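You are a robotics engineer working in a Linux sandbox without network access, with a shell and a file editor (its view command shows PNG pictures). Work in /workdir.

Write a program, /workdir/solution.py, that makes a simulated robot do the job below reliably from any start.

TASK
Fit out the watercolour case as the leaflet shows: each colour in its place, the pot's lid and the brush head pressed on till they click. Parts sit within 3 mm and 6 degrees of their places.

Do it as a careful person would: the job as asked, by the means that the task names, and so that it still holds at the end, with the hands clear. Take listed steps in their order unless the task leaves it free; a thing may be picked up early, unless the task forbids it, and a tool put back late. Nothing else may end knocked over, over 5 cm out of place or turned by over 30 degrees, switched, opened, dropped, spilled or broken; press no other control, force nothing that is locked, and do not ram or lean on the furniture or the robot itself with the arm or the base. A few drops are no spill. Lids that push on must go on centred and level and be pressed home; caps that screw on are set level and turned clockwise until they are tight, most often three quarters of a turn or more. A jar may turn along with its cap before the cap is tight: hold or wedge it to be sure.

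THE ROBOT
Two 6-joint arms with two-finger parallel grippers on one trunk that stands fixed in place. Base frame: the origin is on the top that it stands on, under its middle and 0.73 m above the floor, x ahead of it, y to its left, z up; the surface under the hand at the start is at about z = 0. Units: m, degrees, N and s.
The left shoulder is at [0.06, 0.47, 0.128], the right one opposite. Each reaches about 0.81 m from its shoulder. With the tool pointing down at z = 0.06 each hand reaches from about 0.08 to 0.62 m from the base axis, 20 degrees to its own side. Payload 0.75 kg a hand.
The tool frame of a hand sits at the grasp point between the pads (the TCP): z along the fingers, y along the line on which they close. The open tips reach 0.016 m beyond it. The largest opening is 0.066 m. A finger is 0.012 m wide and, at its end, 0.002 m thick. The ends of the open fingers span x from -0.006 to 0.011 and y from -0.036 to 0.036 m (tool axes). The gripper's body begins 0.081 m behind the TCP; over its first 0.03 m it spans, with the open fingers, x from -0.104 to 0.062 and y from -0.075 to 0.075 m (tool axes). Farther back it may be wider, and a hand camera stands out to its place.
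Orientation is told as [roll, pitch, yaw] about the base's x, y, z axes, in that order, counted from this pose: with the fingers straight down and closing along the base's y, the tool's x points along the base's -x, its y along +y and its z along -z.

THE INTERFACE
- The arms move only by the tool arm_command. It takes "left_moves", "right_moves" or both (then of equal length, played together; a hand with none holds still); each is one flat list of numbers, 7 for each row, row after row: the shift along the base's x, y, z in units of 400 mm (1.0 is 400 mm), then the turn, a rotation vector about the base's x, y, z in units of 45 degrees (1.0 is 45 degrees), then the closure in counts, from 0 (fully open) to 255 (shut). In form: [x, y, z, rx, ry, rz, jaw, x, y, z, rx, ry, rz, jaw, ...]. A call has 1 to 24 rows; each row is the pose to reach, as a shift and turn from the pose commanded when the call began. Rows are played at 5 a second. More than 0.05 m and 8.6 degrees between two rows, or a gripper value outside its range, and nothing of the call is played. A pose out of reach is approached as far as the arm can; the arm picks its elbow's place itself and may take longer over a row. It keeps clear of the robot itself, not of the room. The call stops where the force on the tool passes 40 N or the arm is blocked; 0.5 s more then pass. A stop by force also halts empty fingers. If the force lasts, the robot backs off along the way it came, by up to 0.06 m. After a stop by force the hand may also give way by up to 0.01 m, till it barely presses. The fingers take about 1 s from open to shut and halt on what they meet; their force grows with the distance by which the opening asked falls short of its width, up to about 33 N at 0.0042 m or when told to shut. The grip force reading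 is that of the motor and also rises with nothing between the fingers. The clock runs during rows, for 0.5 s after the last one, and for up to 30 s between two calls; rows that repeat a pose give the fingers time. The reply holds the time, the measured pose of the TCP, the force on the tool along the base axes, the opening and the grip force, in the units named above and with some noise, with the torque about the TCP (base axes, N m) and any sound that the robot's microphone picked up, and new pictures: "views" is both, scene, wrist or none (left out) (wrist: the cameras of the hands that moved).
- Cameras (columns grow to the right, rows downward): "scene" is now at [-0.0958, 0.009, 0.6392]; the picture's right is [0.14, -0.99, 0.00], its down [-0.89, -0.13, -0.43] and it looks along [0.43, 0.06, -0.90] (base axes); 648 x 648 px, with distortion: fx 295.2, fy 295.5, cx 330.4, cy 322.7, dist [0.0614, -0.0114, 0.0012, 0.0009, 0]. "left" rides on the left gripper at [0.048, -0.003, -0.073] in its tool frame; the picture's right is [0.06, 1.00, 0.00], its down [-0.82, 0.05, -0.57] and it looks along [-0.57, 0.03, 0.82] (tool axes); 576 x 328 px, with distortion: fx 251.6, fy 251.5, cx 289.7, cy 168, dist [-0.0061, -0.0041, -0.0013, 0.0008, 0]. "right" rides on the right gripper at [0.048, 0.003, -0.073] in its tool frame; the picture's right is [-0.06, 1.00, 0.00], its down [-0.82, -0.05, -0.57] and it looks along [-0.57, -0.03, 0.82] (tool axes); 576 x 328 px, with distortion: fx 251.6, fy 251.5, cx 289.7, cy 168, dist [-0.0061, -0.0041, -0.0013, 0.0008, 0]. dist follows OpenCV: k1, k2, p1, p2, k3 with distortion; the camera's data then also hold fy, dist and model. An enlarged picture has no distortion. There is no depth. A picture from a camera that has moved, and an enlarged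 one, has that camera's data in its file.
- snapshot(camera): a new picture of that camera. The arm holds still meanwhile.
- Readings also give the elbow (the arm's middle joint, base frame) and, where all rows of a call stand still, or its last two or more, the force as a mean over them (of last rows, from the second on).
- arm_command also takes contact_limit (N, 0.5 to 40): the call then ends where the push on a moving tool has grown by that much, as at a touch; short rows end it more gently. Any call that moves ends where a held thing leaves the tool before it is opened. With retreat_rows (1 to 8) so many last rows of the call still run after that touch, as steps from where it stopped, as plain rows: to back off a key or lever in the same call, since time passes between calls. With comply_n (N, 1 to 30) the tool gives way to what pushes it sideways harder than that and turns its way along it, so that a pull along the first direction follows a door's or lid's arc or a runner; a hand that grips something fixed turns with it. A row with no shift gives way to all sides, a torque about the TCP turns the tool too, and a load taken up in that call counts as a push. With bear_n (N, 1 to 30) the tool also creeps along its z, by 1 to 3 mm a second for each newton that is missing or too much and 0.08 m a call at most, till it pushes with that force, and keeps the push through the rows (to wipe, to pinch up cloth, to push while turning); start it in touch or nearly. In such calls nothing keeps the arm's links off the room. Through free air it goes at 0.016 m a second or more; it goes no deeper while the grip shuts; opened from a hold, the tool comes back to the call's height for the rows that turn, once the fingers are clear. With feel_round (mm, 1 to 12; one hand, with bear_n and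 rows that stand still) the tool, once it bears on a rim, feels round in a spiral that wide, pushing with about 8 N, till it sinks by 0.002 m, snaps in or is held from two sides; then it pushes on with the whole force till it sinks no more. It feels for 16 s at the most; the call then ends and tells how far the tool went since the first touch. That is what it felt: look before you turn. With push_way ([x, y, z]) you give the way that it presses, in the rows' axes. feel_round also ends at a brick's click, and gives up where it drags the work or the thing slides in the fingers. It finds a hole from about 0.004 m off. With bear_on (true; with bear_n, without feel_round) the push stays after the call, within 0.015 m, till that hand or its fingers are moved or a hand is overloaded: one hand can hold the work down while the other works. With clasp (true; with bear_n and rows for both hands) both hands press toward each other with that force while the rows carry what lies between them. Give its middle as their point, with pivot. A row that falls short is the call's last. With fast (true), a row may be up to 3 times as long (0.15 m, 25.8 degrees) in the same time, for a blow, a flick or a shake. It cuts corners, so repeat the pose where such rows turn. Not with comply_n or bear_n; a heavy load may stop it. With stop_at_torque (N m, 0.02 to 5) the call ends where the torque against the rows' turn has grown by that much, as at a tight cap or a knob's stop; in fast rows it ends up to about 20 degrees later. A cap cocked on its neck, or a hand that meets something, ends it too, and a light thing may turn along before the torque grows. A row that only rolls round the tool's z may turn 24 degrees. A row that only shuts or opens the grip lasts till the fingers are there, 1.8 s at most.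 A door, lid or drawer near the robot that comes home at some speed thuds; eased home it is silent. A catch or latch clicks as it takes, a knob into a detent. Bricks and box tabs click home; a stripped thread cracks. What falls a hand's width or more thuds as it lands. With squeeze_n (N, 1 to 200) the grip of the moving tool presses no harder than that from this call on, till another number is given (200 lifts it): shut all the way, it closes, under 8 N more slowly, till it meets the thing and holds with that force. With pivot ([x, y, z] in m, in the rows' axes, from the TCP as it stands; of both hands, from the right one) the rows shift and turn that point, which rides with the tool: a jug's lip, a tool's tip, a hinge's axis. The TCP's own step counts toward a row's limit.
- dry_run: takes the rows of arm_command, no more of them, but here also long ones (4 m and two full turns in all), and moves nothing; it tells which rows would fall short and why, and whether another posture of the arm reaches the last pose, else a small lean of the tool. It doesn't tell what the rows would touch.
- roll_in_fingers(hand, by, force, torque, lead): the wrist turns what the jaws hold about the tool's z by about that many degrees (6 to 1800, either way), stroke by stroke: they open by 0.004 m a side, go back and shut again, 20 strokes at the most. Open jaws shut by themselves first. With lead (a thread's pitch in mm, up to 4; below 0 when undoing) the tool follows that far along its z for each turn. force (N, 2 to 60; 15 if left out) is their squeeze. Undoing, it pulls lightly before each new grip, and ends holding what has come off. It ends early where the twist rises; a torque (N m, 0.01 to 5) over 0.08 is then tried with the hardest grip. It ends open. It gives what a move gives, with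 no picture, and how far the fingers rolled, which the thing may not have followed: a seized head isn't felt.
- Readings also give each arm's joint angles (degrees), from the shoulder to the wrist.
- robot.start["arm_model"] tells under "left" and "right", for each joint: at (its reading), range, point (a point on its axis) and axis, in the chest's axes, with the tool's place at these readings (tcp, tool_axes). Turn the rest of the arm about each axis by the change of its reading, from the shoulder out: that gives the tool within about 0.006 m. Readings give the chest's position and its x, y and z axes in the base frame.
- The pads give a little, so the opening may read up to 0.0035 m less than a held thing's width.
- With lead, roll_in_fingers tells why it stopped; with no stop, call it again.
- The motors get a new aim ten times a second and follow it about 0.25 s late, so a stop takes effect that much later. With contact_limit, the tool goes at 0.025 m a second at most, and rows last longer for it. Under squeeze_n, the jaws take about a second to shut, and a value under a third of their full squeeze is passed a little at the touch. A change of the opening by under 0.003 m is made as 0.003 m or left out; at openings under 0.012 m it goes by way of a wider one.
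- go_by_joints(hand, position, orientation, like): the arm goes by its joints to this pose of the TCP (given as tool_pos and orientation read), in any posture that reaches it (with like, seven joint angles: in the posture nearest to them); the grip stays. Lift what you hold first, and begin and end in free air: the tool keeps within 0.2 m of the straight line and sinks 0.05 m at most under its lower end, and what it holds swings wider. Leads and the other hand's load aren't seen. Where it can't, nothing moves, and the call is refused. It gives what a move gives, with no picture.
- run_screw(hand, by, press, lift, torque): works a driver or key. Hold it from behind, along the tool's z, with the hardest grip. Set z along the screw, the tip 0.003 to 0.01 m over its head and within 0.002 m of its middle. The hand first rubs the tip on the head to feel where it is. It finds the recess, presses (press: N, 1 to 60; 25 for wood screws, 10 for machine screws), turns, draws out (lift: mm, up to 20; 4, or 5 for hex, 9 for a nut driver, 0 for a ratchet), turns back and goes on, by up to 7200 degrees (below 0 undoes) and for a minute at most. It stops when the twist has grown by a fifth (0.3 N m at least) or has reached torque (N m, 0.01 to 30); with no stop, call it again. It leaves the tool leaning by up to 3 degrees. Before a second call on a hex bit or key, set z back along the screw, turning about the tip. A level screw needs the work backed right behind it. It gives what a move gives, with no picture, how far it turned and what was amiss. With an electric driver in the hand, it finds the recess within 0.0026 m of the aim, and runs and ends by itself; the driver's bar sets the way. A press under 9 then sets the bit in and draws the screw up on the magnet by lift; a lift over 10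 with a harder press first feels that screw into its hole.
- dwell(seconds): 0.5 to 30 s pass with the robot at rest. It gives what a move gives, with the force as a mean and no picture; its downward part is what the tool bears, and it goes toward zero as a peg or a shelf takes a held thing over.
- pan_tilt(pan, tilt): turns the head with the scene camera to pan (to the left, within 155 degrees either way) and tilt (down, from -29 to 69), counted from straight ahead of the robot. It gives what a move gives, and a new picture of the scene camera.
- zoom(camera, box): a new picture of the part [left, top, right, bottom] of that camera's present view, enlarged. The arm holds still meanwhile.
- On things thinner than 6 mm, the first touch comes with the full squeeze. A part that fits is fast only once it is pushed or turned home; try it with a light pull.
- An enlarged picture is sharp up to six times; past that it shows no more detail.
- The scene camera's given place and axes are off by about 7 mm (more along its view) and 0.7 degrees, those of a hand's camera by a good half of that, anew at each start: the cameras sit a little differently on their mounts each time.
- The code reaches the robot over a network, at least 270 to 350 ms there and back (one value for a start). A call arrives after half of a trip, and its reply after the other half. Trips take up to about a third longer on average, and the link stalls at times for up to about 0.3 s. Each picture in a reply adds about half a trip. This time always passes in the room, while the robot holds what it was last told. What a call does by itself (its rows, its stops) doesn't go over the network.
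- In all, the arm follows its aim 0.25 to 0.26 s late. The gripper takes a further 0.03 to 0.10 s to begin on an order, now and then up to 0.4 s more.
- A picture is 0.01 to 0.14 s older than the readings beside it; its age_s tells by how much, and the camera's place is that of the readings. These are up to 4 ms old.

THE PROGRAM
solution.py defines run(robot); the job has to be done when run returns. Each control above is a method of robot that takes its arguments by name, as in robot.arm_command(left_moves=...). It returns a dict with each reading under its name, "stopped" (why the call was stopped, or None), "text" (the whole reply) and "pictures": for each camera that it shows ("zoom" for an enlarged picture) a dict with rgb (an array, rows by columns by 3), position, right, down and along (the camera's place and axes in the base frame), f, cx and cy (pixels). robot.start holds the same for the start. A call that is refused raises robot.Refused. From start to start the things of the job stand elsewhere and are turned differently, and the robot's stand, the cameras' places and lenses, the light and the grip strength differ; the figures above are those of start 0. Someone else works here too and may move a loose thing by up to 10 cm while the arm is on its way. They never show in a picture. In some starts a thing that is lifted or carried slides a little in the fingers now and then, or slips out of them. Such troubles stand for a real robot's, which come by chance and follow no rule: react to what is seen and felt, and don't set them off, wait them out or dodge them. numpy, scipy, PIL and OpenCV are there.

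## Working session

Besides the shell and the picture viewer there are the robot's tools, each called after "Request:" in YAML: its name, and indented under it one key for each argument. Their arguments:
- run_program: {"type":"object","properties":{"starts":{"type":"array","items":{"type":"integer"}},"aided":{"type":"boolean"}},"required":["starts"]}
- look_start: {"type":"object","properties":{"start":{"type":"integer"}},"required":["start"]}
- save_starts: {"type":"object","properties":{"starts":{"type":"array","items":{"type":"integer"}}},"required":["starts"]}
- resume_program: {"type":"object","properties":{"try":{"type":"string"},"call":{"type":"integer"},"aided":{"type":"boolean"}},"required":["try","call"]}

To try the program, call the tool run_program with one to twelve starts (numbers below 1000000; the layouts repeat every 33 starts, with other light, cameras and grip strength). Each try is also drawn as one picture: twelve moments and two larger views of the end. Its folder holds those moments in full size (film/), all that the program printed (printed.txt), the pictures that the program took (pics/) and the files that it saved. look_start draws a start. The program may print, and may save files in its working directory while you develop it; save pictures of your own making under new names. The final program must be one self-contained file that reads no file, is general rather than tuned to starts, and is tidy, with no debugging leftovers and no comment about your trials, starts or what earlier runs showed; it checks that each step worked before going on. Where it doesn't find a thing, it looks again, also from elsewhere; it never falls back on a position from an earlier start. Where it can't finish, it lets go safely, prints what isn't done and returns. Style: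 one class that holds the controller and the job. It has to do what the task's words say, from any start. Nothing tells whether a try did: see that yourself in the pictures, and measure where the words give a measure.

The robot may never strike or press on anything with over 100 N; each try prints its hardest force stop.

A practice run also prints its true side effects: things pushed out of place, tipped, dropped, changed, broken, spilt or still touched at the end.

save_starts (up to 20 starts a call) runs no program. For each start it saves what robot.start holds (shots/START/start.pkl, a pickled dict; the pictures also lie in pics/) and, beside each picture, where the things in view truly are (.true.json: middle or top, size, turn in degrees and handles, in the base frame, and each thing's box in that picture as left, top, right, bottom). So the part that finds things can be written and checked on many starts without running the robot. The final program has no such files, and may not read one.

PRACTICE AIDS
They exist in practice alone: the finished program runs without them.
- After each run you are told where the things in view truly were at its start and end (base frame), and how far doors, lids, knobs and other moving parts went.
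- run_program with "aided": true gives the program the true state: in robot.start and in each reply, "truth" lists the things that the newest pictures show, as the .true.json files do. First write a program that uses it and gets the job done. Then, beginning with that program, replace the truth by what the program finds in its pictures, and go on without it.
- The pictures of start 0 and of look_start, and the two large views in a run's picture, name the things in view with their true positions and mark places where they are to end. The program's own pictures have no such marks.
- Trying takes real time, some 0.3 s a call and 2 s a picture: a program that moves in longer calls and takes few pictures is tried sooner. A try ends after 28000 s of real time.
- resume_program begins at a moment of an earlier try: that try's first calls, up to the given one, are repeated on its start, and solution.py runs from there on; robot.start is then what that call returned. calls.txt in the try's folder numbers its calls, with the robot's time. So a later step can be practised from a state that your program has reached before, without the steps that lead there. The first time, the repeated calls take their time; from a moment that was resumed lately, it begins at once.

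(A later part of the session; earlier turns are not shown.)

```bash
cd /workdir; cat src/g_plan.py src/d_gripper.py; cat dev/devjob.py
```

```text
    # ------------------------------------------------------------ planning

    def obstacles(self, *ignored):
        """The parts and what stands fixed: table, cleats, leaflet, wall, neighbour, robot."""
        foot = self.case.pose @ shift(-self.case.pose[2, 3] * Z)
        fixed = [solid((3000, 3000, 100), shift(-50 * Z)),
                 solid((210, 40, 44), foot), solid((40, 292, 44), foot),
                 solid(2 * LEAFLET.half + [100, 16, 10], self.leaflet.pose),
                 solid((100, 3000, 2000), foot @ shift(415 * X)),
                 solid((330, 600, 24), foot @ shift(-725 * Y)),
                 solid((290, 600, 150), foot @ shift(-755 * Y)),
                 solid((130, 130, 1400), np.eye(4), True)]
        for arm in self.arms:
            base = shift(arm.links.shoulder * [1, 1, 0])
            fixed += [solid((216, 216, 24), base, True), solid((160, 160, 340), base, True)]
        return fixed + [thing for thing in self.things if all(thing is not i for i in ignored)]

    def strain(self, arm, tools):
        """A cost of the arm's posture at each tool pose; infinite out of reach."""
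        q = self.joints(arm, tools)
        slack = np.minimum(q - POSTURE[0], POSTURE[1] - q) / DEG
        lean = angle_between(tools[..., :3, 2], -Z) / DEG
        cost = np.exp(-slack.clip(0) / 12) @ [1, 1, 5, 1, 2, 1] + (lean / 25) ** 2
        folded = q[:, 2] > 120 * DEG
        if folded.any():
            cost[folded] += (22 - room_to_base(arm.links, q[folded])).clip(0) / 4
        return np.where((slack.min(-1) > 0) & (lean < 65), cost, np.inf)

    def grasp_costs(self, arm, model, pose, obstacles, wanted=True):
        """For each grasp of a model at this pose, its least cost and the tool pose that has it.

        Poses like those that were approached in vain cost more.
        """
        options = self.grasps[model.name]
        tools = pose @ symmetries(model)[:, None] @ options.poses
        cost = np.where(wanted & (tools[..., 2, 2] < -0.4), options.costs, np.inf)
        for tool in self.in_vain:
            cost += 4 * (np.abs((tools - tool) / [1, 1, 1, 60]).max((2, 3)) < 0.35)
        for lift in (0, 30):
            open_ = np.isfinite(cost)
            if open_.any():
                cost[open_] += self.strain(arm, shift(lift * Z) @ tools[open_]) / 2
        for width in np.unique(options.widths):
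            open_ = np.isfinite(cost) & (options.widths == width)
            if open_.any():
                room = clearance(tools[open_], gripper_points(width + 8), obstacles)
                cost[open_] += np.where(room > 0.3, 3 / (room.clip(0) + 0.5), np.inf)
        return cost.min(0), tools[cost.argmin(0), np.arange(cost.shape[1])]

    def is_allowed(self, arm, tool):
        """Whether the robot lets a hand come this near to its base, as a dry run tells."""
        inward = unit((arm.links.shoulder - tool[:3, 3]) * [1, 1, 0])
        outside, q = self.joints(arm, shift([60 * Z - 100 * inward, 4 * inward - 3 * Z]) @ tool)
        if room_to_base(arm.links, q) > 22:
            return True
        aims = np.vstack([np.linspace(arm.aim, outside, 12)[1:], q + lead(q, 0)])
        return "short" not in self.robot.dry_run(**self.rows(arm, aims, 85))["text"]

    def resting_poses(self, thing, near, count=200):
        """Free places where a thing can be put down, level, on the way to a point."""
        model, poses = thing.shape, []
        _table, *obstacles = self.obstacles(thing, self.board)
        hull = np.pad(model.hull, ((0, 0), (0, 1)))
        faces = [Z] if thing.pose[2, 2] > 0.4 else [Z, Z, X, Y][:3 if model.is_round else 4]
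        for _ in range(12 * count):
            face = faces[len(poses) % len(faces)]
            pose = turn(Z, self.random.uniform(0, 2 * np.pi)) @ levelled(np.eye(4), face)
            pose[:2, 3] = self.case.pose[:2, 3] + self.random.uniform((-230, -380), (140, 380))
            points = carry(pose, model.hull)
            ground = np.r_[self.ground(points, 6), self.ground(points, -6)]
            if np.ptp(ground) < 1 and ground[0] < 20:
                pose[2, 3] = ground[0] - points[:, 2].min()
                poses.append(pose)
        poses = np.array(poses)
        room = clearance(poses, hull, obstacles)
        detour = sum(np.linalg.norm(poses[:, :3, 3] - end, axis=1) for end in (thing.pose[:3, 3], near))
        cost = np.where(room > 10, detour / 250 + 20 / room.clip(1), np.inf)
        best = [i for i in np.argsort(cost)[:count] if np.isfinite(cost[i])]
        return poses[best], cost[best]

    def plan(self, thing, seat=None, variety=0):
        """The next transfer that brings a thing to its seat, or just aside: arm, grasp and goal.

        Random costs of up to variety lead to other grasps than those that have failed.
        """
        model, obstacles, plans = thing.shape, self.obstacles(thing), []
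        picks = ends = [self.grasp_costs(arm, model, thing.pose, obstacles) for arm in self.arms]
        for arm, (costs, tools) in zip(self.arms, picks):
            for i in np.flatnonzero(np.isfinite(costs)):
                costs[i] += 0 if self.is_allowed(arm, tools[i]) else np.inf
        whims = variety * self.random.random((2, len(picks[0][0]))) ** 0.3

        def ready(pose):
            return pose[2, 2] > 0.5 or model.is_round

        def consider(side, puts, extra, final):
            cost = picks[side][0] + puts[0] + extra + whims[side]
            best = cost.argmin()
            grasp = inverse(thing.pose) @ picks[side][1][best]
            plans.append(SimpleNamespace(
                cost=cost[best], arm=self.arms[side], grasp=grasp, final=final,
                width=self.grasps[model.name].widths[best], goal=puts[1][best] @ inverse(grasp)))

        if seat is not None:
            ends = [self.grasp_costs(arm, model, seat, obstacles) for arm in self.arms]
            for side in (0, 1) if ready(thing.pose) else ():
                consider(side, ends[side], 0, True)
        if all(plan.cost > 10 - variety / 2 for plan in plans):
            toward = (thing.pose if seat is None else seat)[:3, 3]
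            for pose, detour in zip(*self.resting_poses(thing, toward)):
                puts = [self.grasp_costs(arm, model, pose, obstacles,
                                         np.isfinite(np.minimum(pick[0], end[0])))
                        for arm, pick, end in zip(self.arms, picks, ends)]
                onward = min([25 + 10 * (1 - pose[2, 2])]
                             + [(put[0] + end[0]).min() for put, end in zip(puts, ends) if ready(pose)])
                for side in (0, 1):
                    consider(side, puts[side], 2 + detour + onward, False)
        best = min(plans, key=lambda plan: plan.cost)
        return best if np.isfinite(best.cost) else None

    def plan_rest(self, arm):
        """A free spot nearby where the arm can put down what it holds."""
        poses, costs = self.resting_poses(arm.held, arm.held.pose[:3, 3])
        tools = poses @ arm.grasp
        room = clearance(tools, gripper_points(arm.opening + 9), self.obstacles(arm.held))
        strain = (self.strain(arm, tools) + self.strain(arm, shift(30 * Z) @ tools)) / 2
        return poses[np.argmin(costs + strain.clip(0, 1e4) + 30 * (1 - room).clip(0))]


# ---------------------------------------------------------------- the gripper
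# The tool frame used here lies between the fingertips: z along the fingers, y across them.

TIPS = shift((4.4, 0, 16.1))
DOWN = np.diag([-1.0, 1, -1, 1])
FULL_OPENING = 66.0
TIME_LIMIT = 9000
STIFFNESS = 1000 * np.array([330, 330, 240, 60, 60, 60])
POSTURE = DEG * np.array([[-135, -95, 28, -125, 12, -166], [135, 62, 165, 125, 120, 166]])


def finger_corners(opening, depth):
    """Corners of both fingers' cross-sections this far behind the tips."""
    xs = -5 - 0.36 * min(depth, 55), 5 + 0.194 * depth
    ys = opening / 2 - 0.1 + 0.1 * depth, opening / 2 + 1.5 + 0.45 * min(depth, 65)
    return np.array([[[x, side * y, -depth] for x in xs for y in ys] for side in (1, -1)])


def finger_shape(opening):
    """The fingers' edges that the hand camera sees."""
    edges = []
    for tip, root in zip(finger_corners(opening, 0), finger_corners(opening, 28)):
        edges += [line(tip[0], tip[2], 6, (X, X))]
        edges += [line(tip[i], root[i], 12, (X, X)) for i in (0, 2, 3)]
    return shape("fingers", (0, 0, 0), edges)


def gripper_points(opening):
    """Points on the fingers, the camera and the body, each with the room it needs (4th column)."""
    sections = np.vstack([finger_corners(opening, depth)
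                          for depth in (0, 4, 8, 13, 19, 26, 35, 46, 60, 78)])
    points = np.vstack([
        sections.reshape(-1, 3), (sections[:, :2] + sections[:, 2:]).reshape(-1, 3) / 2,
        grid((30, 44, 58), (-22, 0, 22), [-87]),
        grid(np.linspace(-108, 58, 10), np.linspace(-75, 75, 9), [-97]),
        grid((-108, -25, 58), (-75, 0, 75), (-135, -180)), grid((-45, 45), (-45, 45), [-250])])
    return np.column_stack([points, np.minimum(-0.08 * points[:, 2], 12)])


def room_to_base(links, q):
    """About how much nearer the robot lets a hand come to its own arm's base."""
    spots = carry(forward(links, q) @ TIPS, np.array([[0, 34, -33], [0, -34, -33], [-13, 0, -150]]))
    base = links.shoulder * [1, 1, 0] + 20 * Z
    return (np.linalg.norm(spots - base, axis=-1) - [139, 139, 203]).min(-1)


def grasps(model):
    """Poses of the tool in a model's frame, with the width held and a cost for each.

    Tall things are best held with a lean that lets the hand camera see their side, flat things
    so that it looks down on them.
    """
    sides = [0] if model.is_round else np.flatnonzero(model.half < FULL_OPENING / 2 - 5)
    found, tallness = [], min(max(model.half[2] / model.half[0] - 0.5, 0) * 2, 4)
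    for side, way, angle, short in grid(sides, (1, -1), np.arange(0, 360, 7.5), (0, 2)):
        across = way * np.eye(3)[int(side)]
        towards = spin(turn(across, DEG * angle), -Z if side < 2 else X)
        axes = np.column_stack([np.cross(across, towards), across, towards])
        if way > 0 or not model.is_round:
            found.append((rigid(axes, model.grip * Z - short * towards), 2 * model.half[int(side)],
                          0.4 * short + 1.5 * (model is BLOCK and side == 0)
                          + tallness * np.clip(1 + axes[2, 0] / 0.37, 0, 1.5)
                          + (4 - tallness) * np.clip(-3 * axes[2, 0] - 1, 0, 1)))
    return SimpleNamespace(**dict(zip(("poses", "widths", "costs"), map(np.array, zip(*found)))))


def symmetries(model, step=15):
    return turn(Z, DEG * np.arange(0, 360, step if model.is_round else 180))


def nearest_twin(model, pose, like):
    """Of the poses in which a model looks the same as at pose, the one nearest to like."""
    twins = pose @ symmetries(model, 0.25)
    return twins[(twins * like)[:, :3, :3].sum((1, 2)).argmax()]


def lookalikes(model, pose):
    """Other poses that a model at this pose is easily mistaken for."""
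    if model is CARRIER:
        return [*pose @ shift(np.outer((1, -1), CELL_PITCH * X))]
    if model is HANDLE and abs(pose[2, 2]) < 0.5:
        return [*pose @ all_pairs(shift(np.outer(range(-24, 25, 6), Z)), turn(X, (0, np.pi)))]
    return []


def cocked(place, seat):
    """Poses in which a thing stands on the floor of its seat with one side left on the rim."""
    ways = turn(Z, np.arange(6) * np.pi / 3)[:, :3, 0]
    leans = np.minimum(place.depth / (2 * np.abs(ways) @ place.shape.half), 10 * DEG)
    return seat @ shift(1.5 * ways + min(place.depth / 2, 3.5) * Z) @ turn(np.cross(ways, Z), leans)


def solid(size, pose, is_round=False):
    """An obstacle."""
    return SimpleNamespace(shape=SimpleNamespace(half=np.array(size) / 2, is_round=is_round), pose=pose)


def clearance(poses, points, obstacles):
    """For each pose, the least room that its points have to spare (40 mm at the most)."""
    room = np.full(len(poses), 40.0)
    world = carry(poses, points[:, :3]).astype(np.float32)
    low, high = world.min(1) - 52, world.max(1) + 52
    for obstacle in obstacles:
        place, half = obstacle.pose[:3, 3], obstacle.shape.half
        extent = np.abs(obstacle.pose[:3, :3]) @ half
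        near = ((low < place + extent) & (high > place - extent)).all(1)
        local = np.abs((world[near] - place) @ obstacle.pose[:3, :3])
        if obstacle.shape.is_round:
            local, half = np.dstack([np.hypot(local[..., 0], local[..., 1]), local[..., 2]]), half[1:]
        beyond = local - half
        distance = np.sqrt((beyond.clip(0) ** 2).sum(2)) + np.minimum(beyond.max(2), 0)
        room[near] = np.minimum(room[near], (distance - points[:, 3]).min(1, initial=40))
    return room
import pickle,copy,time,os
from main import *
import main
np.set_printoptions(precision=2,suppress=True,linewidth=200)
def short(p):return gap(p,np.eye(4))/np.repeat([1,DEG],3)
def dg(a,b):return gap(a,b)/np.repeat([1,DEG],3)
MODELS={m.name:m for m in(*PARTS,CASE,BOARD,LEAFLET)}
def fake_leaflet(J):return SimpleNamespace(shape=LEAFLET,pose=J.case.pose@shift((195,12,-26))@turn(Y,-60*DEG)@shift(LEAFLET.half*[1,0,-1]))
def draw(v,things,others=(),sc=1):
    im=cv2.resize(np.ascontiguousarray(np.clip(v.rgb,0,255).astype(np.uint8)[...,::-1]),None,fx=sc,fy=sc,interpolation=cv2.INTER_CUBIC)
    for t in things:
        e=visible_edges(v,t,others);off,st=seek_edges(v,e,2);tol=0.6+0.12*pixels_per_mm(v,t.pose[:3,3])
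        for p,w,o,s in zip(e.pixels,e.weights,off,st):
            f=np.exp(-.5*(o/tol)**2)*np.sqrt(s*s/(s*s+9))
            cv2.circle(im,tuple(int(x) for x in np.round(((p+.5)*sc-.5)*16)),int(8+16*w),(0,int(255*f),int(255*(1-f))),-1,cv2.LINE_AA,4)
    return im
class Counter:
    def __init__(s,robot,n=0):s.r=robot;s.n=n;s.start=robot.start;s.Refused=robot.Refused;s.keys=set(robot.start);s.hook=None
    def __getattr__(s,name):
        f=getattr(s.r,name)
        def call(**k):
            s.n+=1;r=f(**k)
            if s.hook:s.hook(name,r)
            return r
        return call
class Pk(pickle.Pickler):
    def persistent_id(s,o):
        if isinstance(o,SimpleNamespace):
            if hasattr(o,'hull'):return o.name
            if hasattr(o,'smooth'):return 'view'
class Un(pickle.Unpickler):
    def persistent_load(s,i):return MODELS.get(i)
class Dev(Job):
    def save(s):
        Pk(open(f'dbg/state{s.robot.n}.pk','wb')).dump({k:v for k,v in vars(s).items() if k not in('robot','out','pics','reply','grasps','truth','troubles') and not callable(v)});s.log('state',s.robot.n)
    @classmethod
    def resume(cls,robot,run,n):
        import glob
        s=cls.__new__(cls);vars(s).update(Un(open(glob.glob(f'/workdir/runs/{run}*/dbg/state{n}.pk')[0],'rb')).load())
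        s.robot=Counter(robot,n);s.robot.hook=s.hook;s.out=open('log.txt','w');s.pics=[];s.t0=time.time();os.makedirs('dbg',exist_ok=True);s.grasps={m.name:grasps(m) for m in PARTS};s.prepare=lambda:None;s.nt=0;s.troubles=(RuntimeError,ValueError,IndexError,cv2.error,robot.Refused);s.clicks=0;s.earlier=getattr(s,"earlier",[]);s.in_vain=getattr(s,"in_vain",[]);s.leaflet=getattr(s,"leaflet",None) or fake_leaflet(s)
        for a in s.arms:a.clicked=False
        for p,f in zip(s.places,places_in(s.case)):vars(p).update({k:v for k,v in vars(f).items() if k not in('thing','base')})
        return s
    def hook(s,name,r):
        if r.get('heard'):s.log('HEARD',r['heard'])
    def go(s,f=None):
        try:(f or s.run)()
        except Exception as e:
            import traceback;s.log('EXC',traceback.format_exc()[-700:] if not isinstance(e,KeyError) else e)
        finally:s.dump()
    def __init__(s,robot):
        s.t0=time.time();s.pics=[];s.tag='';s.out=open('log.txt','w');s.n=0;s.t=0;s.truth=robot.start.get('truth',[]);os.makedirs('dbg',exist_ok=True);robot=Counter(robot);robot.hook=s.hook;super().__init__(robot)
    def log(s,*a):print(s.n,'%.0fs'%s.t,*[('%.2f'%x if isinstance(x,float) else x) for x in a],file=s.out,flush=True)
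    def read(s,arm,reply):
        super().read(arm,reply);s.t=reply.get('t',0);s.reply=reply
        if reply.get('stopped'):s.log('STOPPED',reply['stopped'])
        if 'out of reach' in reply.get('text',''):s.log('SHORT',[l for l in reply['text'].split('\n') if 'out of reach' in l],(arm.q/DEG).round())
    def show(s,label,things,v=None,others=None):
        im=draw(v or s.view,things,s.things if others is None else others);cv2.putText(im,f'{s.n} {label}',(4,14),0,.5,(0,255,255));cv2.imwrite(f'dbg/{s.n:03d}_{label.split()[0]}.png',im)
    def hand_view(s,arm,points):
        v=s.view=super().hand_view(arm,points);s.n+=1
        s.keep(dict(n=s.n,casts=s.casts,drift=arm.drift,placed={p.name:[i for i,t in enumerate(s.things) if t is p.thing] for p in s.places if p.thing},camera=arm.name,rgb=v.rgb.astype(np.uint8),f=v.f,centre=v.centre,pose=v.pose,tag=s.tag,opening=arm.opening,tool=s.tool(arm),q=arm.q,free=np.packbits(v.free),held=arm.held and arm.held.shape.name,grasp=arm.grasp,things=[(t.shape.name,t.pose.copy()) for t in s.things]))
        return v
    def keep(s,d):pickle.dump(d,open(f'dbg/{s.n:03d}.pkl','wb'))
    def survey(s):
        super().survey();s.log('survey',[(t.shape.name,round(float(t.score),2)) for t in s.things if hasattr(t,'score') and t.score<.66],'missing',[m.name for m in PARTS if s.missing(m)])
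    def inspect(s,point,distance,follow_up=True):
        if not s.sweep and not any(s.missing(p.shape) for p in s.places if p.name in s.only):return
        n=len(s.things);super().inspect(point,distance,follow_up);s.log('inspect',point,[(t.shape.name,round(float(t.score),2),t.pose[:3,3],t.pose[2,2].round(2)) for t in s.things[n:]]);s.show('inspect',s.things[n:])
    def plan(s,thing,seat=None,variety=0):
        p=super().plan(thing,seat,variety)
        if getattr(s,'dry',None):s.log('dry',len(s.dry),'ok',sorted(a for a,b in s.dry if b)[::6],'no',sorted(a for a,b in s.dry if not b)[::-6]);s.dry=[]
        if p:s.log('== plan',s.tag,p.arm.name,'final' if p.final else 'stage',float(p.cost),'lean',(angle_between(np.array([(thing.pose@p.grasp)[:3,2],(p.goal@p.grasp)[:3,2]]),-Z)/DEG).round(),thing.pose[:3,3].round(),p.goal[:3,3].round())
        return p
    only=None;sweep=True
    def advance(s,place):
        if s.only and place.name not in s.only:return
        if place.tries>s.most:raise KeyError('too many tries')
        s.tag=place.name;s.save();return super().advance(place)
    def refind(s,arm,thing):
        b=thing.pose
        try:return super().refind(arm,thing)
        finally:s.log('refind',float(thing.score),dg(thing.pose,b).round(1),*([list(PAINTS)[thing.paints.min(0).argmin()],thing.paints.min(1)] if thing.shape is PAN else []));s.show('refind %.2f'%thing.score,[thing])
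    def take(s,thing,plan):
        try:super().take(thing,plan)
        finally:s.log('took',plan.arm.opening,float(plan.width))
        if thing.shape.name in s.drop:
            s.drop=[d for d in s.drop if d!=thing.shape.name];arm=plan.arm
            r=np.random.default_rng(int(abs(thing.pose[0,3])*1000));way=unit((plan.goal-thing.pose)[:3,3]*[1,1,0])*r.uniform(10,45)+r.uniform(5,25)*Z
            s.reach(arm,shift(way)@s.tool(arm),5,10);s.reach(arm,nudged(s.tool(arm),np.r_[0,0,0,s.tip*DEG*turn(Z,r.uniform(0,6.3))[:3,0]]),5,10)
            s.grip(arm,FULL_OPENING);s.play(arm,np.array([arm.aim]*5));s.rise(arm,60);s.grip(arm,0);raise RuntimeError('DROP emulated')
    tip=0;most=99;drop=();drop_high=0
    def measure_grasp(s,arm,others=()):
        b=inverse(arm.grasp)
        try:super().measure_grasp(arm,others)
        finally:s.log('  grasp',float(arm.held.match),dg(inverse(arm.grasp),b));s.show('grasp',[arm.held],others=())
    def register(s,arm,place):
        b=arm.drift;bp=place.base.thing.pose;super().register(arm,place);base=place.base.thing;T=s.tool(arm)
        s.log('  reg',float(s.case.match),float(base.match),dg(T,inverse(arm.drift)@T),*(['base',dg(base.pose,bp)[[0,1,5]]] if base is not s.case else []))
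        s.show('register',[s.case]+[base]*(base is not s.case)+[arm.held]*bool(arm.held))
    def lower(s,arm,goal,height):
        s.goal=goal;a=dg(s.tool(arm)@inverse(arm.grasp),goal);r=super().lower(arm,goal,height)
        s.log('  lower',float(height),a[[0,1,2,5]],'->',dg(s.tool(arm)@inverse(arm.grasp),goal),'f',arm.force.round());return r
    def play(s,arm,aims,**k):
        q0,a0=arm.q,arm.aim
        try:return super().play(arm,aims,**k)
        finally:
            if s.pressing:s.log('    p',dg(s.tool(arm)@inverse(arm.grasp),s.goal).round(1),arm.force.round())
            r=s.reply;s.pics.append(dict(arm=arm.name,q0=q0,a0=a0,aim=aims[-1],q=arm.q,bias=arm.bias,anchored=arm.anchored,f=r[arm.name+'_contact_force'],mf=r.get(arm.name+'_mean force'),m=r[arm.name+'_moment'],held=bool(arm.held),k=k,t=s.t,stopped=r['stopped'],rows=len(aims)))
    def move(s,arm,path,pace=40,free=True):
        s.before=s.tool(arm),arm.q;s.moves=getattr(s,'moves',0)+1;super().move(arm,path,pace,free)
    def plunge(s,arm,goal,place):
        depth=place.depth;s.goal=goal;s.moves=0;super().plunge(arm,goal,place);T,q=s.before;h=(T@inverse(arm.grasp)-goal)[2,3];r=s.has_entered(arm,goal,place);F=shift(-place.shape.half[2]*Z)
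        s.cross=s.tool(arm,s.swung(arm,q,depth-h))@inverse(arm.grasp)
        s.log('  plunge',r,s.moves,'h %.1f'%(h-depth),dg(s.cross@F,shift(depth*Z)@goal@F)[[0,1,3,4,5]].round(1),'->',dg(s.tool(arm)@inverse(arm.grasp)@F,goal@F)[:3].round(1),'f',arm.force.round());return r
    def rub(s,arm,goal,radius,centre):
        r=super().rub(arm,goal,radius,centre);s.goal=goal;F=shift(-arm.held.shape.half[2]*Z);s.log('  rub',radius,dg(s.tool(arm)@inverse(arm.grasp)@F,s.goal@F).round(1),'f',arm.force.round());return r
    def push_home(s,arm,goal,place):
        r=super().push_home(arm,goal,place)
        if not r or place.depth>8:s.log('  HOME' if r else '  NOT HOME',dg(s.tool(arm)@inverse(arm.grasp),goal).round(1))
        return r
    def is_allowed(s,arm,tool):
        n=s.robot.n;r=super().is_allowed(arm,tool)
        if s.robot.n>n:s.dry=getattr(s,'dry',[])+[(round(float(room_to_base(arm.links,s.joints(arm,tool)))),r)]
        return r
    def press(s,arm,goal):
        s.goal=goal;s.pressing=True
        try:r=super().press(arm,goal)
        finally:s.pressing=False
    pressing=False
    def let_go(s,arm):
        super().let_go(arm)
    def note(s,trouble):
        s.log('TROUBLE',trouble);s.nt=getattr(s,'nt',0)+1
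        if isinstance(trouble,(ValueError,IndexError,cv2.error)):
            import traceback;s.log(traceback.format_exc()[-600:])
        if s.nt>getattr(s,'limit',6):raise KeyError('too many troubles')
    def sits(s,view,thing,place):
        import main
        got={};fb=main.fit_best
        def spy(v,item,*a,**k):fb(v,item,*a,**k);got['pose']=item.pose
        main.fit_best=spy
        try:r=super().sits(view,thing,place)
        finally:main.fit_best=fb
        t=SimpleNamespace(shape=thing.shape,pose=got['pose']);N=[*PAINTS,'white'];m=paint_misfits(view,t,[o for o in s.things if o is not thing]) if thing.shape is PAN else None
        if m is not None:m=np.r_[m[0],m[1,0]]
        s.log('CHECK' if view.shade else 'REVIEW',place.name,bool(r),float(thing.match),dg(nearest_twin(t.shape,t.pose,s.seat(place)),s.seat(place)).round(1),*([N[np.argsort(m)[0]],N[np.argsort(m)[1]],float(np.sort(m)[1])] if m is not None else []))
        if not view.shade:s.n+=1
        s.show('check',[t],view,[o for o in s.things if o is not thing]);return r
    def review(s):
        if s.only and any(not p.thing for p in s.places if p.name in s.only):return
        super().review()
        if s.only and all(p.thing for p in s.places if p.name in s.only):raise KeyError('done')
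    def scene_view(s,centre,half):
        v=super().scene_view(centre,half);s.sv=getattr(s,'sv',0)+1;return v
    def dump(s):
        s.log('END real %.0f cpu %.0f'%(time.time()-s.t0,time.process_time()),[p.name for p in s.places if not p.thing and (not s.only or p.name in s.only)])
        pickle.dump(dict(start=s.robot.start,pics=s.pics,case=s.case.pose,scene=s.scene_pose,board=s.board.pose,casts=s.casts,arms=[{k:v for k,v in vars(a).items() if k!='held'} for a in s.arms]),open('log.pkl','wb'))
```

```bash
cd /workdir; cat src/e_job.py src/h_calibrate.py
```

```text
class Job:
    """The robot's controller and the job."""

    def __init__(self, robot):
        self.robot, self.time = robot, 0
        self.troubles = RuntimeError, ValueError, IndexError, cv2.error, robot.Refused
        self.arms = [self.make_arm(name) for name in ("left", "right")]
        self.lenses = dict(robot.start["pictures"])
        self.scene_pose = None
        self.casts = {}
        self.board = self.case = self.leaflet = None
        self.things, self.places, self.doubts, self.earlier, self.in_vain = [], [], [], [], []
        self.grasps = {model.name: grasps(model) for model in PARTS}
        self.random = np.random.default_rng(0)

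    # ------------------------------------------------------------ moving

    def make_arm(self, name):
        start = self.robot.start
        arm = SimpleNamespace(name=name, jaw=0, bias=np.zeros(6), offsets=np.zeros(6), base=np.eye(4),
                              drift=np.eye(4), held=None, grasp=None, width=0,
                              parked=False, anchored=False, clicked=False,
                              links=arm_links(start["arm_model"][name], start["chest position"]))
        self.read(arm, start)
        arm.aim = arm.q
        arm.stated_mount = inverse(forward(arm.links, arm.q)) @ camera_pose(start["pictures"][name])
        arm.mount = inverse(TIPS) @ arm.stated_mount
        return arm

    def read(self, arm, reply):
        rotation = Rotation.from_euler("xyz", reply[arm.name + "_orientation"], degrees=True)
        pose = rigid(rotation.as_matrix(), 1000 * np.array(reply[arm.name + "_tool_pos"])) @ DOWN
        arm.q = backward(arm.links, pose)
        arm.opening = 1000 * reply[arm.name + "_width"]
        self.time = reply["t"]
        arm.clicked |= any(sound in str(reply.get("heard")) for sound in ("snap", "click"))
        arm.force = np.array(reply.get(arm.name + "_mean force", reply[arm.name + "_contact_force"]))

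    def tool(self, arm, q=None):
        """Where the tool truly is, by the calibration, when the joints read q."""
        bare = forward(arm.links, (arm.q if q is None else q) + arm.offsets)
        return arm.drift @ arm.base @ bare @ TIPS

    def joints(self, arm, tool):
        bare = inverse(arm.drift @ arm.base) @ tool @ inverse(TIPS)
        return backward(arm.links, bare) - arm.offsets

    def rows(self, arm, aims, jaw):
        start = forward(arm.links, arm.aim)
        units = np.repeat([400, 45 * DEG], 3)
        rows = [[*(gap(pose, start) / units), jaw] for pose in forward(arm.links, aims)]
        return {arm.name + "_moves": np.ravel(rows).tolist()}

    def play(self, arm, aims, **options):
        """Plays these joint aims as rows, in as many calls as needed."""
        for first in range(0, len(aims), 24):
            part = aims[first:first + 24]
            reply = self.robot.arm_command(**self.rows(arm, part, arm.jaw), views="none", **options)
            self.read(arm, reply)
            arm.aim = part[-1]
            if reply["stopped"] or "out of reach" in reply["text"]:
                arm.aim, arm.anchored = arm.q + lead(arm.q, 0) + arm.bias, False
                raise RuntimeError(reply["stopped"] or "the %s hand can't get there" % arm.name)

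    def move(self, arm, path, pace=40, free=True):
        """Moves through these joint angles at pace mm a row; in free air, it learns the aims' bias."""
        path, aims = np.vstack([arm.q, np.clip(path, *(POSTURE + [[-3 * DEG], [3 * DEG]]))]), [arm.aim]
        for start, goal in zip(path, path[1:]):
            heading = np.sign(goal - start) * (np.abs(goal - start) > 1e-6)
            for q, share, step in ((start, 0.7, 40), (goal, 1, pace)):
                aim = q + lead(q, share * heading) + arm.bias
                poses = forward(arm.links, np.linspace(aims[-1], aim, 9))
                steps = np.array([gap(a, b) for a, b in zip(poses, poses[1:])]).reshape(8, 2, 3)
                count = int(8 * (np.linalg.norm(steps, axis=2) / [step, 8 * DEG]).max()) + 1
                aims += [*np.linspace(aims[-1], aim, count + 1)[1:]]
        self.play(arm, np.array([*aims[1:], aim]))
        if free and arm.anchored:
            arm.bias = arm.bias + 0.4 * np.clip(goal - arm.q, -DEG, DEG)
            arm.anchored = np.abs(arm.bias).max() < 1.5 * DEG
        elif free:
            arm.aim, arm.bias = arm.q + lead(arm.q, heading), np.zeros(6)
            arm.anchored = np.abs(goal - start).max() > 3 * DEG

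    def slopes(self, arm, point):
        """How a frame that rides on the tool moves (6 rows) with each joint (6 columns)."""
        here = self.tool(arm) @ point
        nearby = self.tool(arm, arm.q + 1e-4 * np.eye(6)) @ point
        return np.array([gap(near, here) for near in nearby]).T / 1e-4

    def reach(self, arm, pose, tolerance=1.0, pace=12, tries=10, upright=0.7):
        """Moves the tool straight to a pose, till it, or the foot of what it holds, is there.

        An error along the arc of the shoulder counts by the share upright.
        """
        levers, foot = (20, 20, 20), np.eye(4)
        if arm.held:
            model = arm.held.shape
            size, foot = model.half[:2].max(), inverse(arm.grasp) @ shift(-model.half[2] * Z)
            levers = max(size / 2, 8), max(size / 2, 8), 3 if model.is_round else 0.8 * size
        weights, left, stalls = np.diag([1, 1, upright, *levers]), np.inf, 0
        for _ in range(tries):
            start, slopes = self.tool(arm), self.slopes(arm, foot)
            weights[:2, 2] = -slopes[:2, 1] / slopes[2, 1]
            way, error = gap(pose, start), weights @ gap(pose @ foot, start @ foot)
            before, left = left, np.linalg.norm(error)
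            if left < tolerance:
                break
            stalls += left > max(5, 0.75 * before)
            if stalls > 1:
                raise RuntimeError("the %s hand is held up" % arm.name)
            if left < 2.5:
                path = arm.q + thrifty_step(weights @ slopes, error)
            else:
                shares = np.linspace(0, 1, 2 + int(np.linalg.norm(way[:3]) / 40))[1:]
                path = self.joints(arm, np.array([nudged(start, share * way) for share in shares]))
            self.move(arm, path, pace)

    def swung(self, arm, q, rise):
        """Joint angles that raise the tool by the shoulder alone, which scatters least sideways."""
        lever = np.linalg.norm((self.tool(arm, q)[:3, 3] - arm.links.shoulder)[:2])
        return q - np.eye(6)[1] * rise / lever

    def grip(self, arm, opening, **options):
        arm.jaw = float(np.clip(255 * (1 - opening / FULL_OPENING), 0, 255))
        self.play(arm, np.array([arm.aim] * 2), **options)

    def raised(self, arm, pose, height):
        """Joint angles for a tool pose lifted to a height, and drawn in where that is out of reach."""
        pose = shift(max(height - pose[2, 3], 0) * Z) @ pose
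        inward = unit((arm.links.shoulder - pose[:3, 3]) * [1, 1, 0])
        q = self.joints(arm, shift(np.outer(np.arange(0, 200, 4), inward)) @ pose)
        return q[np.argmax(q[:, 2] > POSTURE[0, 2] - 4 * DEG)]

    def rise(self, arm, height):
        tool = self.tool(arm)
        self.move(arm, self.raised(arm, tool, tool[2, 3] + height), 8)

    def travel(self, arm, goal):
        """Takes the tool up, across and down to a pose, on the lowest way that is clear."""
        arm.drift, arm.parked = np.eye(4), False
        start, points = self.tool(arm), gripper_points(arm.opening)
        if arm.held:
            load = carry(inverse(arm.grasp), arm.held.shape.hull)
            points = np.vstack([points, np.column_stack([load, np.zeros(len(load))])])
        obstacles, routes = self.obstacles(arm.held), []
        for height in min(start[2, 3], goal[2, 3]) + np.arange(0, 240, 12):
            first, last = self.raised(arm, start, height), self.raised(arm, goal, height)
            halfway = self.tool(arm, (first + last) / 2)
            inward = unit(([300, 0.6 * arm.links.shoulder[1], 0] - halfway[:3, 3]) * [1, 1, 0])
            for detour in (0, 120):
                route = [first, self.raised(arm, shift(detour * inward) @ halfway, height), last]
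                poses = self.tool(arm, np.linspace(route[:2], route[1:], 25).reshape(-1, 6))
                room = min(clearance(poses, points, obstacles).min(), 16)
                routes.append((height + 0.3 * detour - 40 * room, route))
            if min(routes, key=lambda entry: entry[0])[0] < height - 40 * 16:
                break
        route = min(routes, key=lambda entry: entry[0])[1]
        path = [arm.q]
        for q in [*route, self.joints(arm, goal)]:
            if np.abs(q - path[-1]).max() > 0.05 * DEG:
                path.append(q)
        self.move(arm, path[1:] or path, 30 if arm.held else 45)

    def park(self, arm):
        """Takes the arm out of the scene camera's view."""
        side = np.sign(arm.links.shoulder[1])
        pose = shift(arm.links.shoulder + [230, 110 * side, 130]) @ turn(Z, 25 * DEG * side) @ DOWN
        if self.case:
            self.travel(arm, self.tool(arm, backward(arm.links, pose)))
        else:
            self.move(arm, backward(arm.links, pose))
        arm.parked = True

    def make_room(self, worker):
        """Parks every arm but the one that is to work."""
        for arm in self.arms:
            if arm is not worker and not arm.parked:
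                self.park(arm)

    # ------------------------------------------------------------ looking

    def zoom(self, camera, pose, points):
        """An enlarged picture from the camera, which stands at pose, that takes in these points."""
        lens = self.lenses[camera]
        size = np.array(lens["rgb"].shape[1::-1])
        local = carry(inverse(pose), points)
        local[:, 2] = np.maximum(local[:, 2], 0.5 * np.abs(local[:, :2]).max(1))
        matrix = np.array([[lens["f"], 0, lens["cx"]], [0, lens["f"], lens["cy"]], [0, 0, 1]])
        pixels = cv2.projectPoints(local, np.zeros(3), np.zeros(3), matrix,
                                   np.array(lens.get("dist", np.zeros(5))))[0][:, 0]
        low, high = np.clip(pixels.min(0), 0, size), np.clip(pixels.max(0), 0, size)
        half = size / 2 * max(((high - low) / size).max(), 1 / 6)
        middle = np.clip((low + high) / 2, half, size - half)
        box = np.r_[middle - half, middle + half].round().astype(int).tolist()
        return self.robot.zoom(camera=camera, box=box)["pictures"]["zoom"]

    def scene_view(self, centre, half):
        corners = centre + grid((-1, 1), (-1, 1), (-1, 1)) * half
        return make_view(self.zoom("scene", self.scene_pose, corners), self.scene_pose)

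    def hand_view(self, arm, points):
        picture = self.zoom(arm.name, self.tool(arm) @ arm.mount, points)
        arm.q = backward(arm.links, camera_pose(picture) @ inverse(arm.stated_mount))
        view = make_view(picture, self.tool(arm) @ arm.mount)
        sections = np.hstack([finger_corners(arm.opening, depth) for depth in (0, 70)])
        for finger in carry(self.tool(arm), sections):
            hull = cv2.convexHull(project(view, finger).round().astype(np.int32))
            cv2.fillConvexPoly(view.free, hull, 0)
        view.free, view.shade = cv2.erode(view.free, np.ones((9, 9), np.uint8)), 0.45
        return view

    def find_case(self):
        """Finds the case and its board, and calibrates the scene camera on them."""
        middle, level = np.array([380, 60, 26.0]), leeway((50, 50, 0.01), (0.01, 0.01, 10))
        for pan, tilt in ((8, 58), (0, 62), (16, 54)):
            self.scene_pose = camera_pose(self.robot.pan_tilt(pan=pan, tilt=tilt)["pictures"]["scene"])
            view = self.scene_view(middle, (220, 330, 0))
            poses = shift(middle) @ turn(Z, DEG * np.arange(-30, 31, 2))
            scores, shifts = search(view, CASE.edges, poses, shift(middle), 200, 2.5, count=64)
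            best = np.unravel_index(scores.argmax(), scores.shape)
            case = SimpleNamespace(shape=CASE, pose=shift(shifts[best[1:]]) @ poses[best[0]])
            view = self.scene_view(case.pose[:3, 3], (170, 420, 0))
            fit(view, [(case, level)], camera=leeway(10, 1), reaches=(5, 4, 3, 2))
            board = SimpleNamespace(shape=BOARD, pose=case.pose @ shift(-20 * Z))
            fit(view, [(case, level), (board, level)], camera=leeway(10, 1), reaches=(5, 4, 3, 2, 2))
            self.scene_pose = view.pose
            view = self.scene_view(case.pose[:3, 3], (105, 145, 12))
            fit(view, [(case, level)], camera=leeway(1, 0.05), reaches=(5, 4, 3, 2))
            if case.match > 0.45:
                self.case, self.board, self.scene_pose = case, board, view.pose
                self.things, self.places = [board, case], places_in(case)
                self.balance(view, "scene")
                return self.find_leaflet()
        raise RuntimeError("the case is not to be seen")

    def find_leaflet(self):
        """Finds where along the back of the board the leaflet stands."""
        face = self.case.pose @ shift((195, 0, -26)) @ turn(Y, -60 * DEG) @ shift(LEAFLET.half[0] * X)
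        pose = face @ shift(-LEAFLET.half[2] * Z)
        view = self.scene_view(face[:3, 3], (80, 400, 130))
        scores, shifts = search(view, LEAFLET.edges, pose[None], face, 180, 2.5, count=64)
        level = np.abs(shifts @ face[:3, 0]) < 15
        best = shifts[level][scores[0, level].argmax()]
        self.leaflet = SimpleNamespace(shape=LEAFLET, pose=shift(best) @ pose)

    def follow_case(self):
        """Measures the case anew, as it can slide in its cleats, and moves its contents along."""
        view, before = self.scene_view(self.case.pose[:3, 3], (115, 155, 12)), self.case.pose
        starts = [before, *matches(view, self.case, 15, grid([0], [0], range(-3, 4)), others=self.things)]
        starts = [shift((before - start)[2, 3] * Z) @ start for start in starts]
        fit_best(view, self.case, starts, [(self.case, leeway((5, 5, 0.01), (0.01, 0.01, 2)))], self.things)
        if self.case.match < 0.35:
            self.case.pose = before
        for place in self.places:
            if place.thing:
                place.thing.pose = self.case.pose @ inverse(before) @ place.thing.pose

    # ------------------------------------------------------------ calibrating

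    def viewpoints(self, arm, target, distance):
        """Tool poses from which the hand camera looks down on a point, the easiest first."""
        tools = all_pairs(turn(Z, DEG * np.arange(0, 360, 20)) @ DOWN, turn(Y, DEG * np.arange(-30, 31, 15)))
        in_view = carry(tools @ arm.mount, distance * unit(np.array([[0, -0.3, 1.0]])))[:, 0]
        tools = shift(target - in_view) @ tools
        cost = self.strain(arm, tools)
        cost[clearance(tools, gripper_points(FULL_OPENING), self.obstacles()) < 25] = np.inf
        return tools[[i for i in np.argsort(cost) if np.isfinite(cost[i])]]

    def calibrate_mount(self, arm):
        """Finds how the hand camera sits relative to the fingertips."""
        corners = grid([0], (-45, 45), (30, -25))
        view = self.hand_view(arm, carry(self.tool(arm), corners))
        view.pose, view.free[:] = arm.mount, 1
        fingers = SimpleNamespace(shape=finger_shape(arm.opening), pose=np.eye(4))
        fingers.pose = matches(view, fingers, 9, depths=np.arange(-12, 13, 2))[0]
        fit(view, [(fingers, leeway(4, 0.3))], reaches=(6, 5, 4, 3, 2, 2))
        arm.mount = inverse(fingers.pose) @ arm.mount
        return fingers.match

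    def calibrate(self, arm):
        """Fits the arm's joint offsets and base to sightings of the case from unlike postures."""
        targets = carry(self.case.pose, grid((-50, 50), (-70, 70), [11]))
        tools = np.vstack([self.viewpoints(arm, target, distance)[:14]
                           for target in targets for distance in (215, 260)])
        postures, sightings = self.joints(arm, tools) * [3, 2, 2, 1, 1, 0.7], []
        novelty = -self.strain(arm, tools)

        def misfits(x):
            shoulder = shift(arm.links.shoulder)
            arm.offsets, arm.base = x[:6], nudged(shoulder, x[6:]) @ inverse(shoulder)
            errors = [gap(self.tool(arm, q), tool) * np.repeat([1, 200], 3) for q, tool in sightings]
            return np.r_[np.ravel(errors), x / np.repeat([3 * DEG, 12, 1.2 * DEG], (6, 3, 3))]

        x = np.zeros(12)
            chosen = novelty.argmax()
            distances = np.linalg.norm(postures - postures[chosen], axis=1)
            novelty = np.minimum(novelty, distances) if tried else distances
            try:
                self.travel(arm, tools[chosen])
            except self.troubles as trouble:
                self.note(trouble)
            if not tried:
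                self.calibrate_mount(arm)
            view = self.hand_view(arm, carry(self.case.pose, CASE.hull))
            seen = SimpleNamespace(shape=CASE, pose=self.case.pose)
            rough = len(sightings) < 3
            doubt = 1 if rough else 0.35
            seen.pose = matches(view, seen, 45 * doubt, doubt * grid(*[(-3, 0, 3)] * 2, range(-8, 9, 2)),
                                doubt * np.arange(-14, 15, 7))[0]
            fit(view, [(seen, leeway(15, 5))], reaches=(8, 6, 5, 4, 3, 2, 2))
            if seen.match > 0.45:
                view.pose = self.case.pose @ inverse(seen.pose) @ view.pose
                self.balance(view, arm.name)
                sightings.append((arm.q, view.pose @ inverse(arm.mount)))
                x = least_squares(misfits, x, loss="soft_l1", x_scale="jac").x
                misfits(x)
            if len(sightings) == 7:
                return
        raise RuntimeError("the %s hand's camera doesn't show the case" % arm.name)
```

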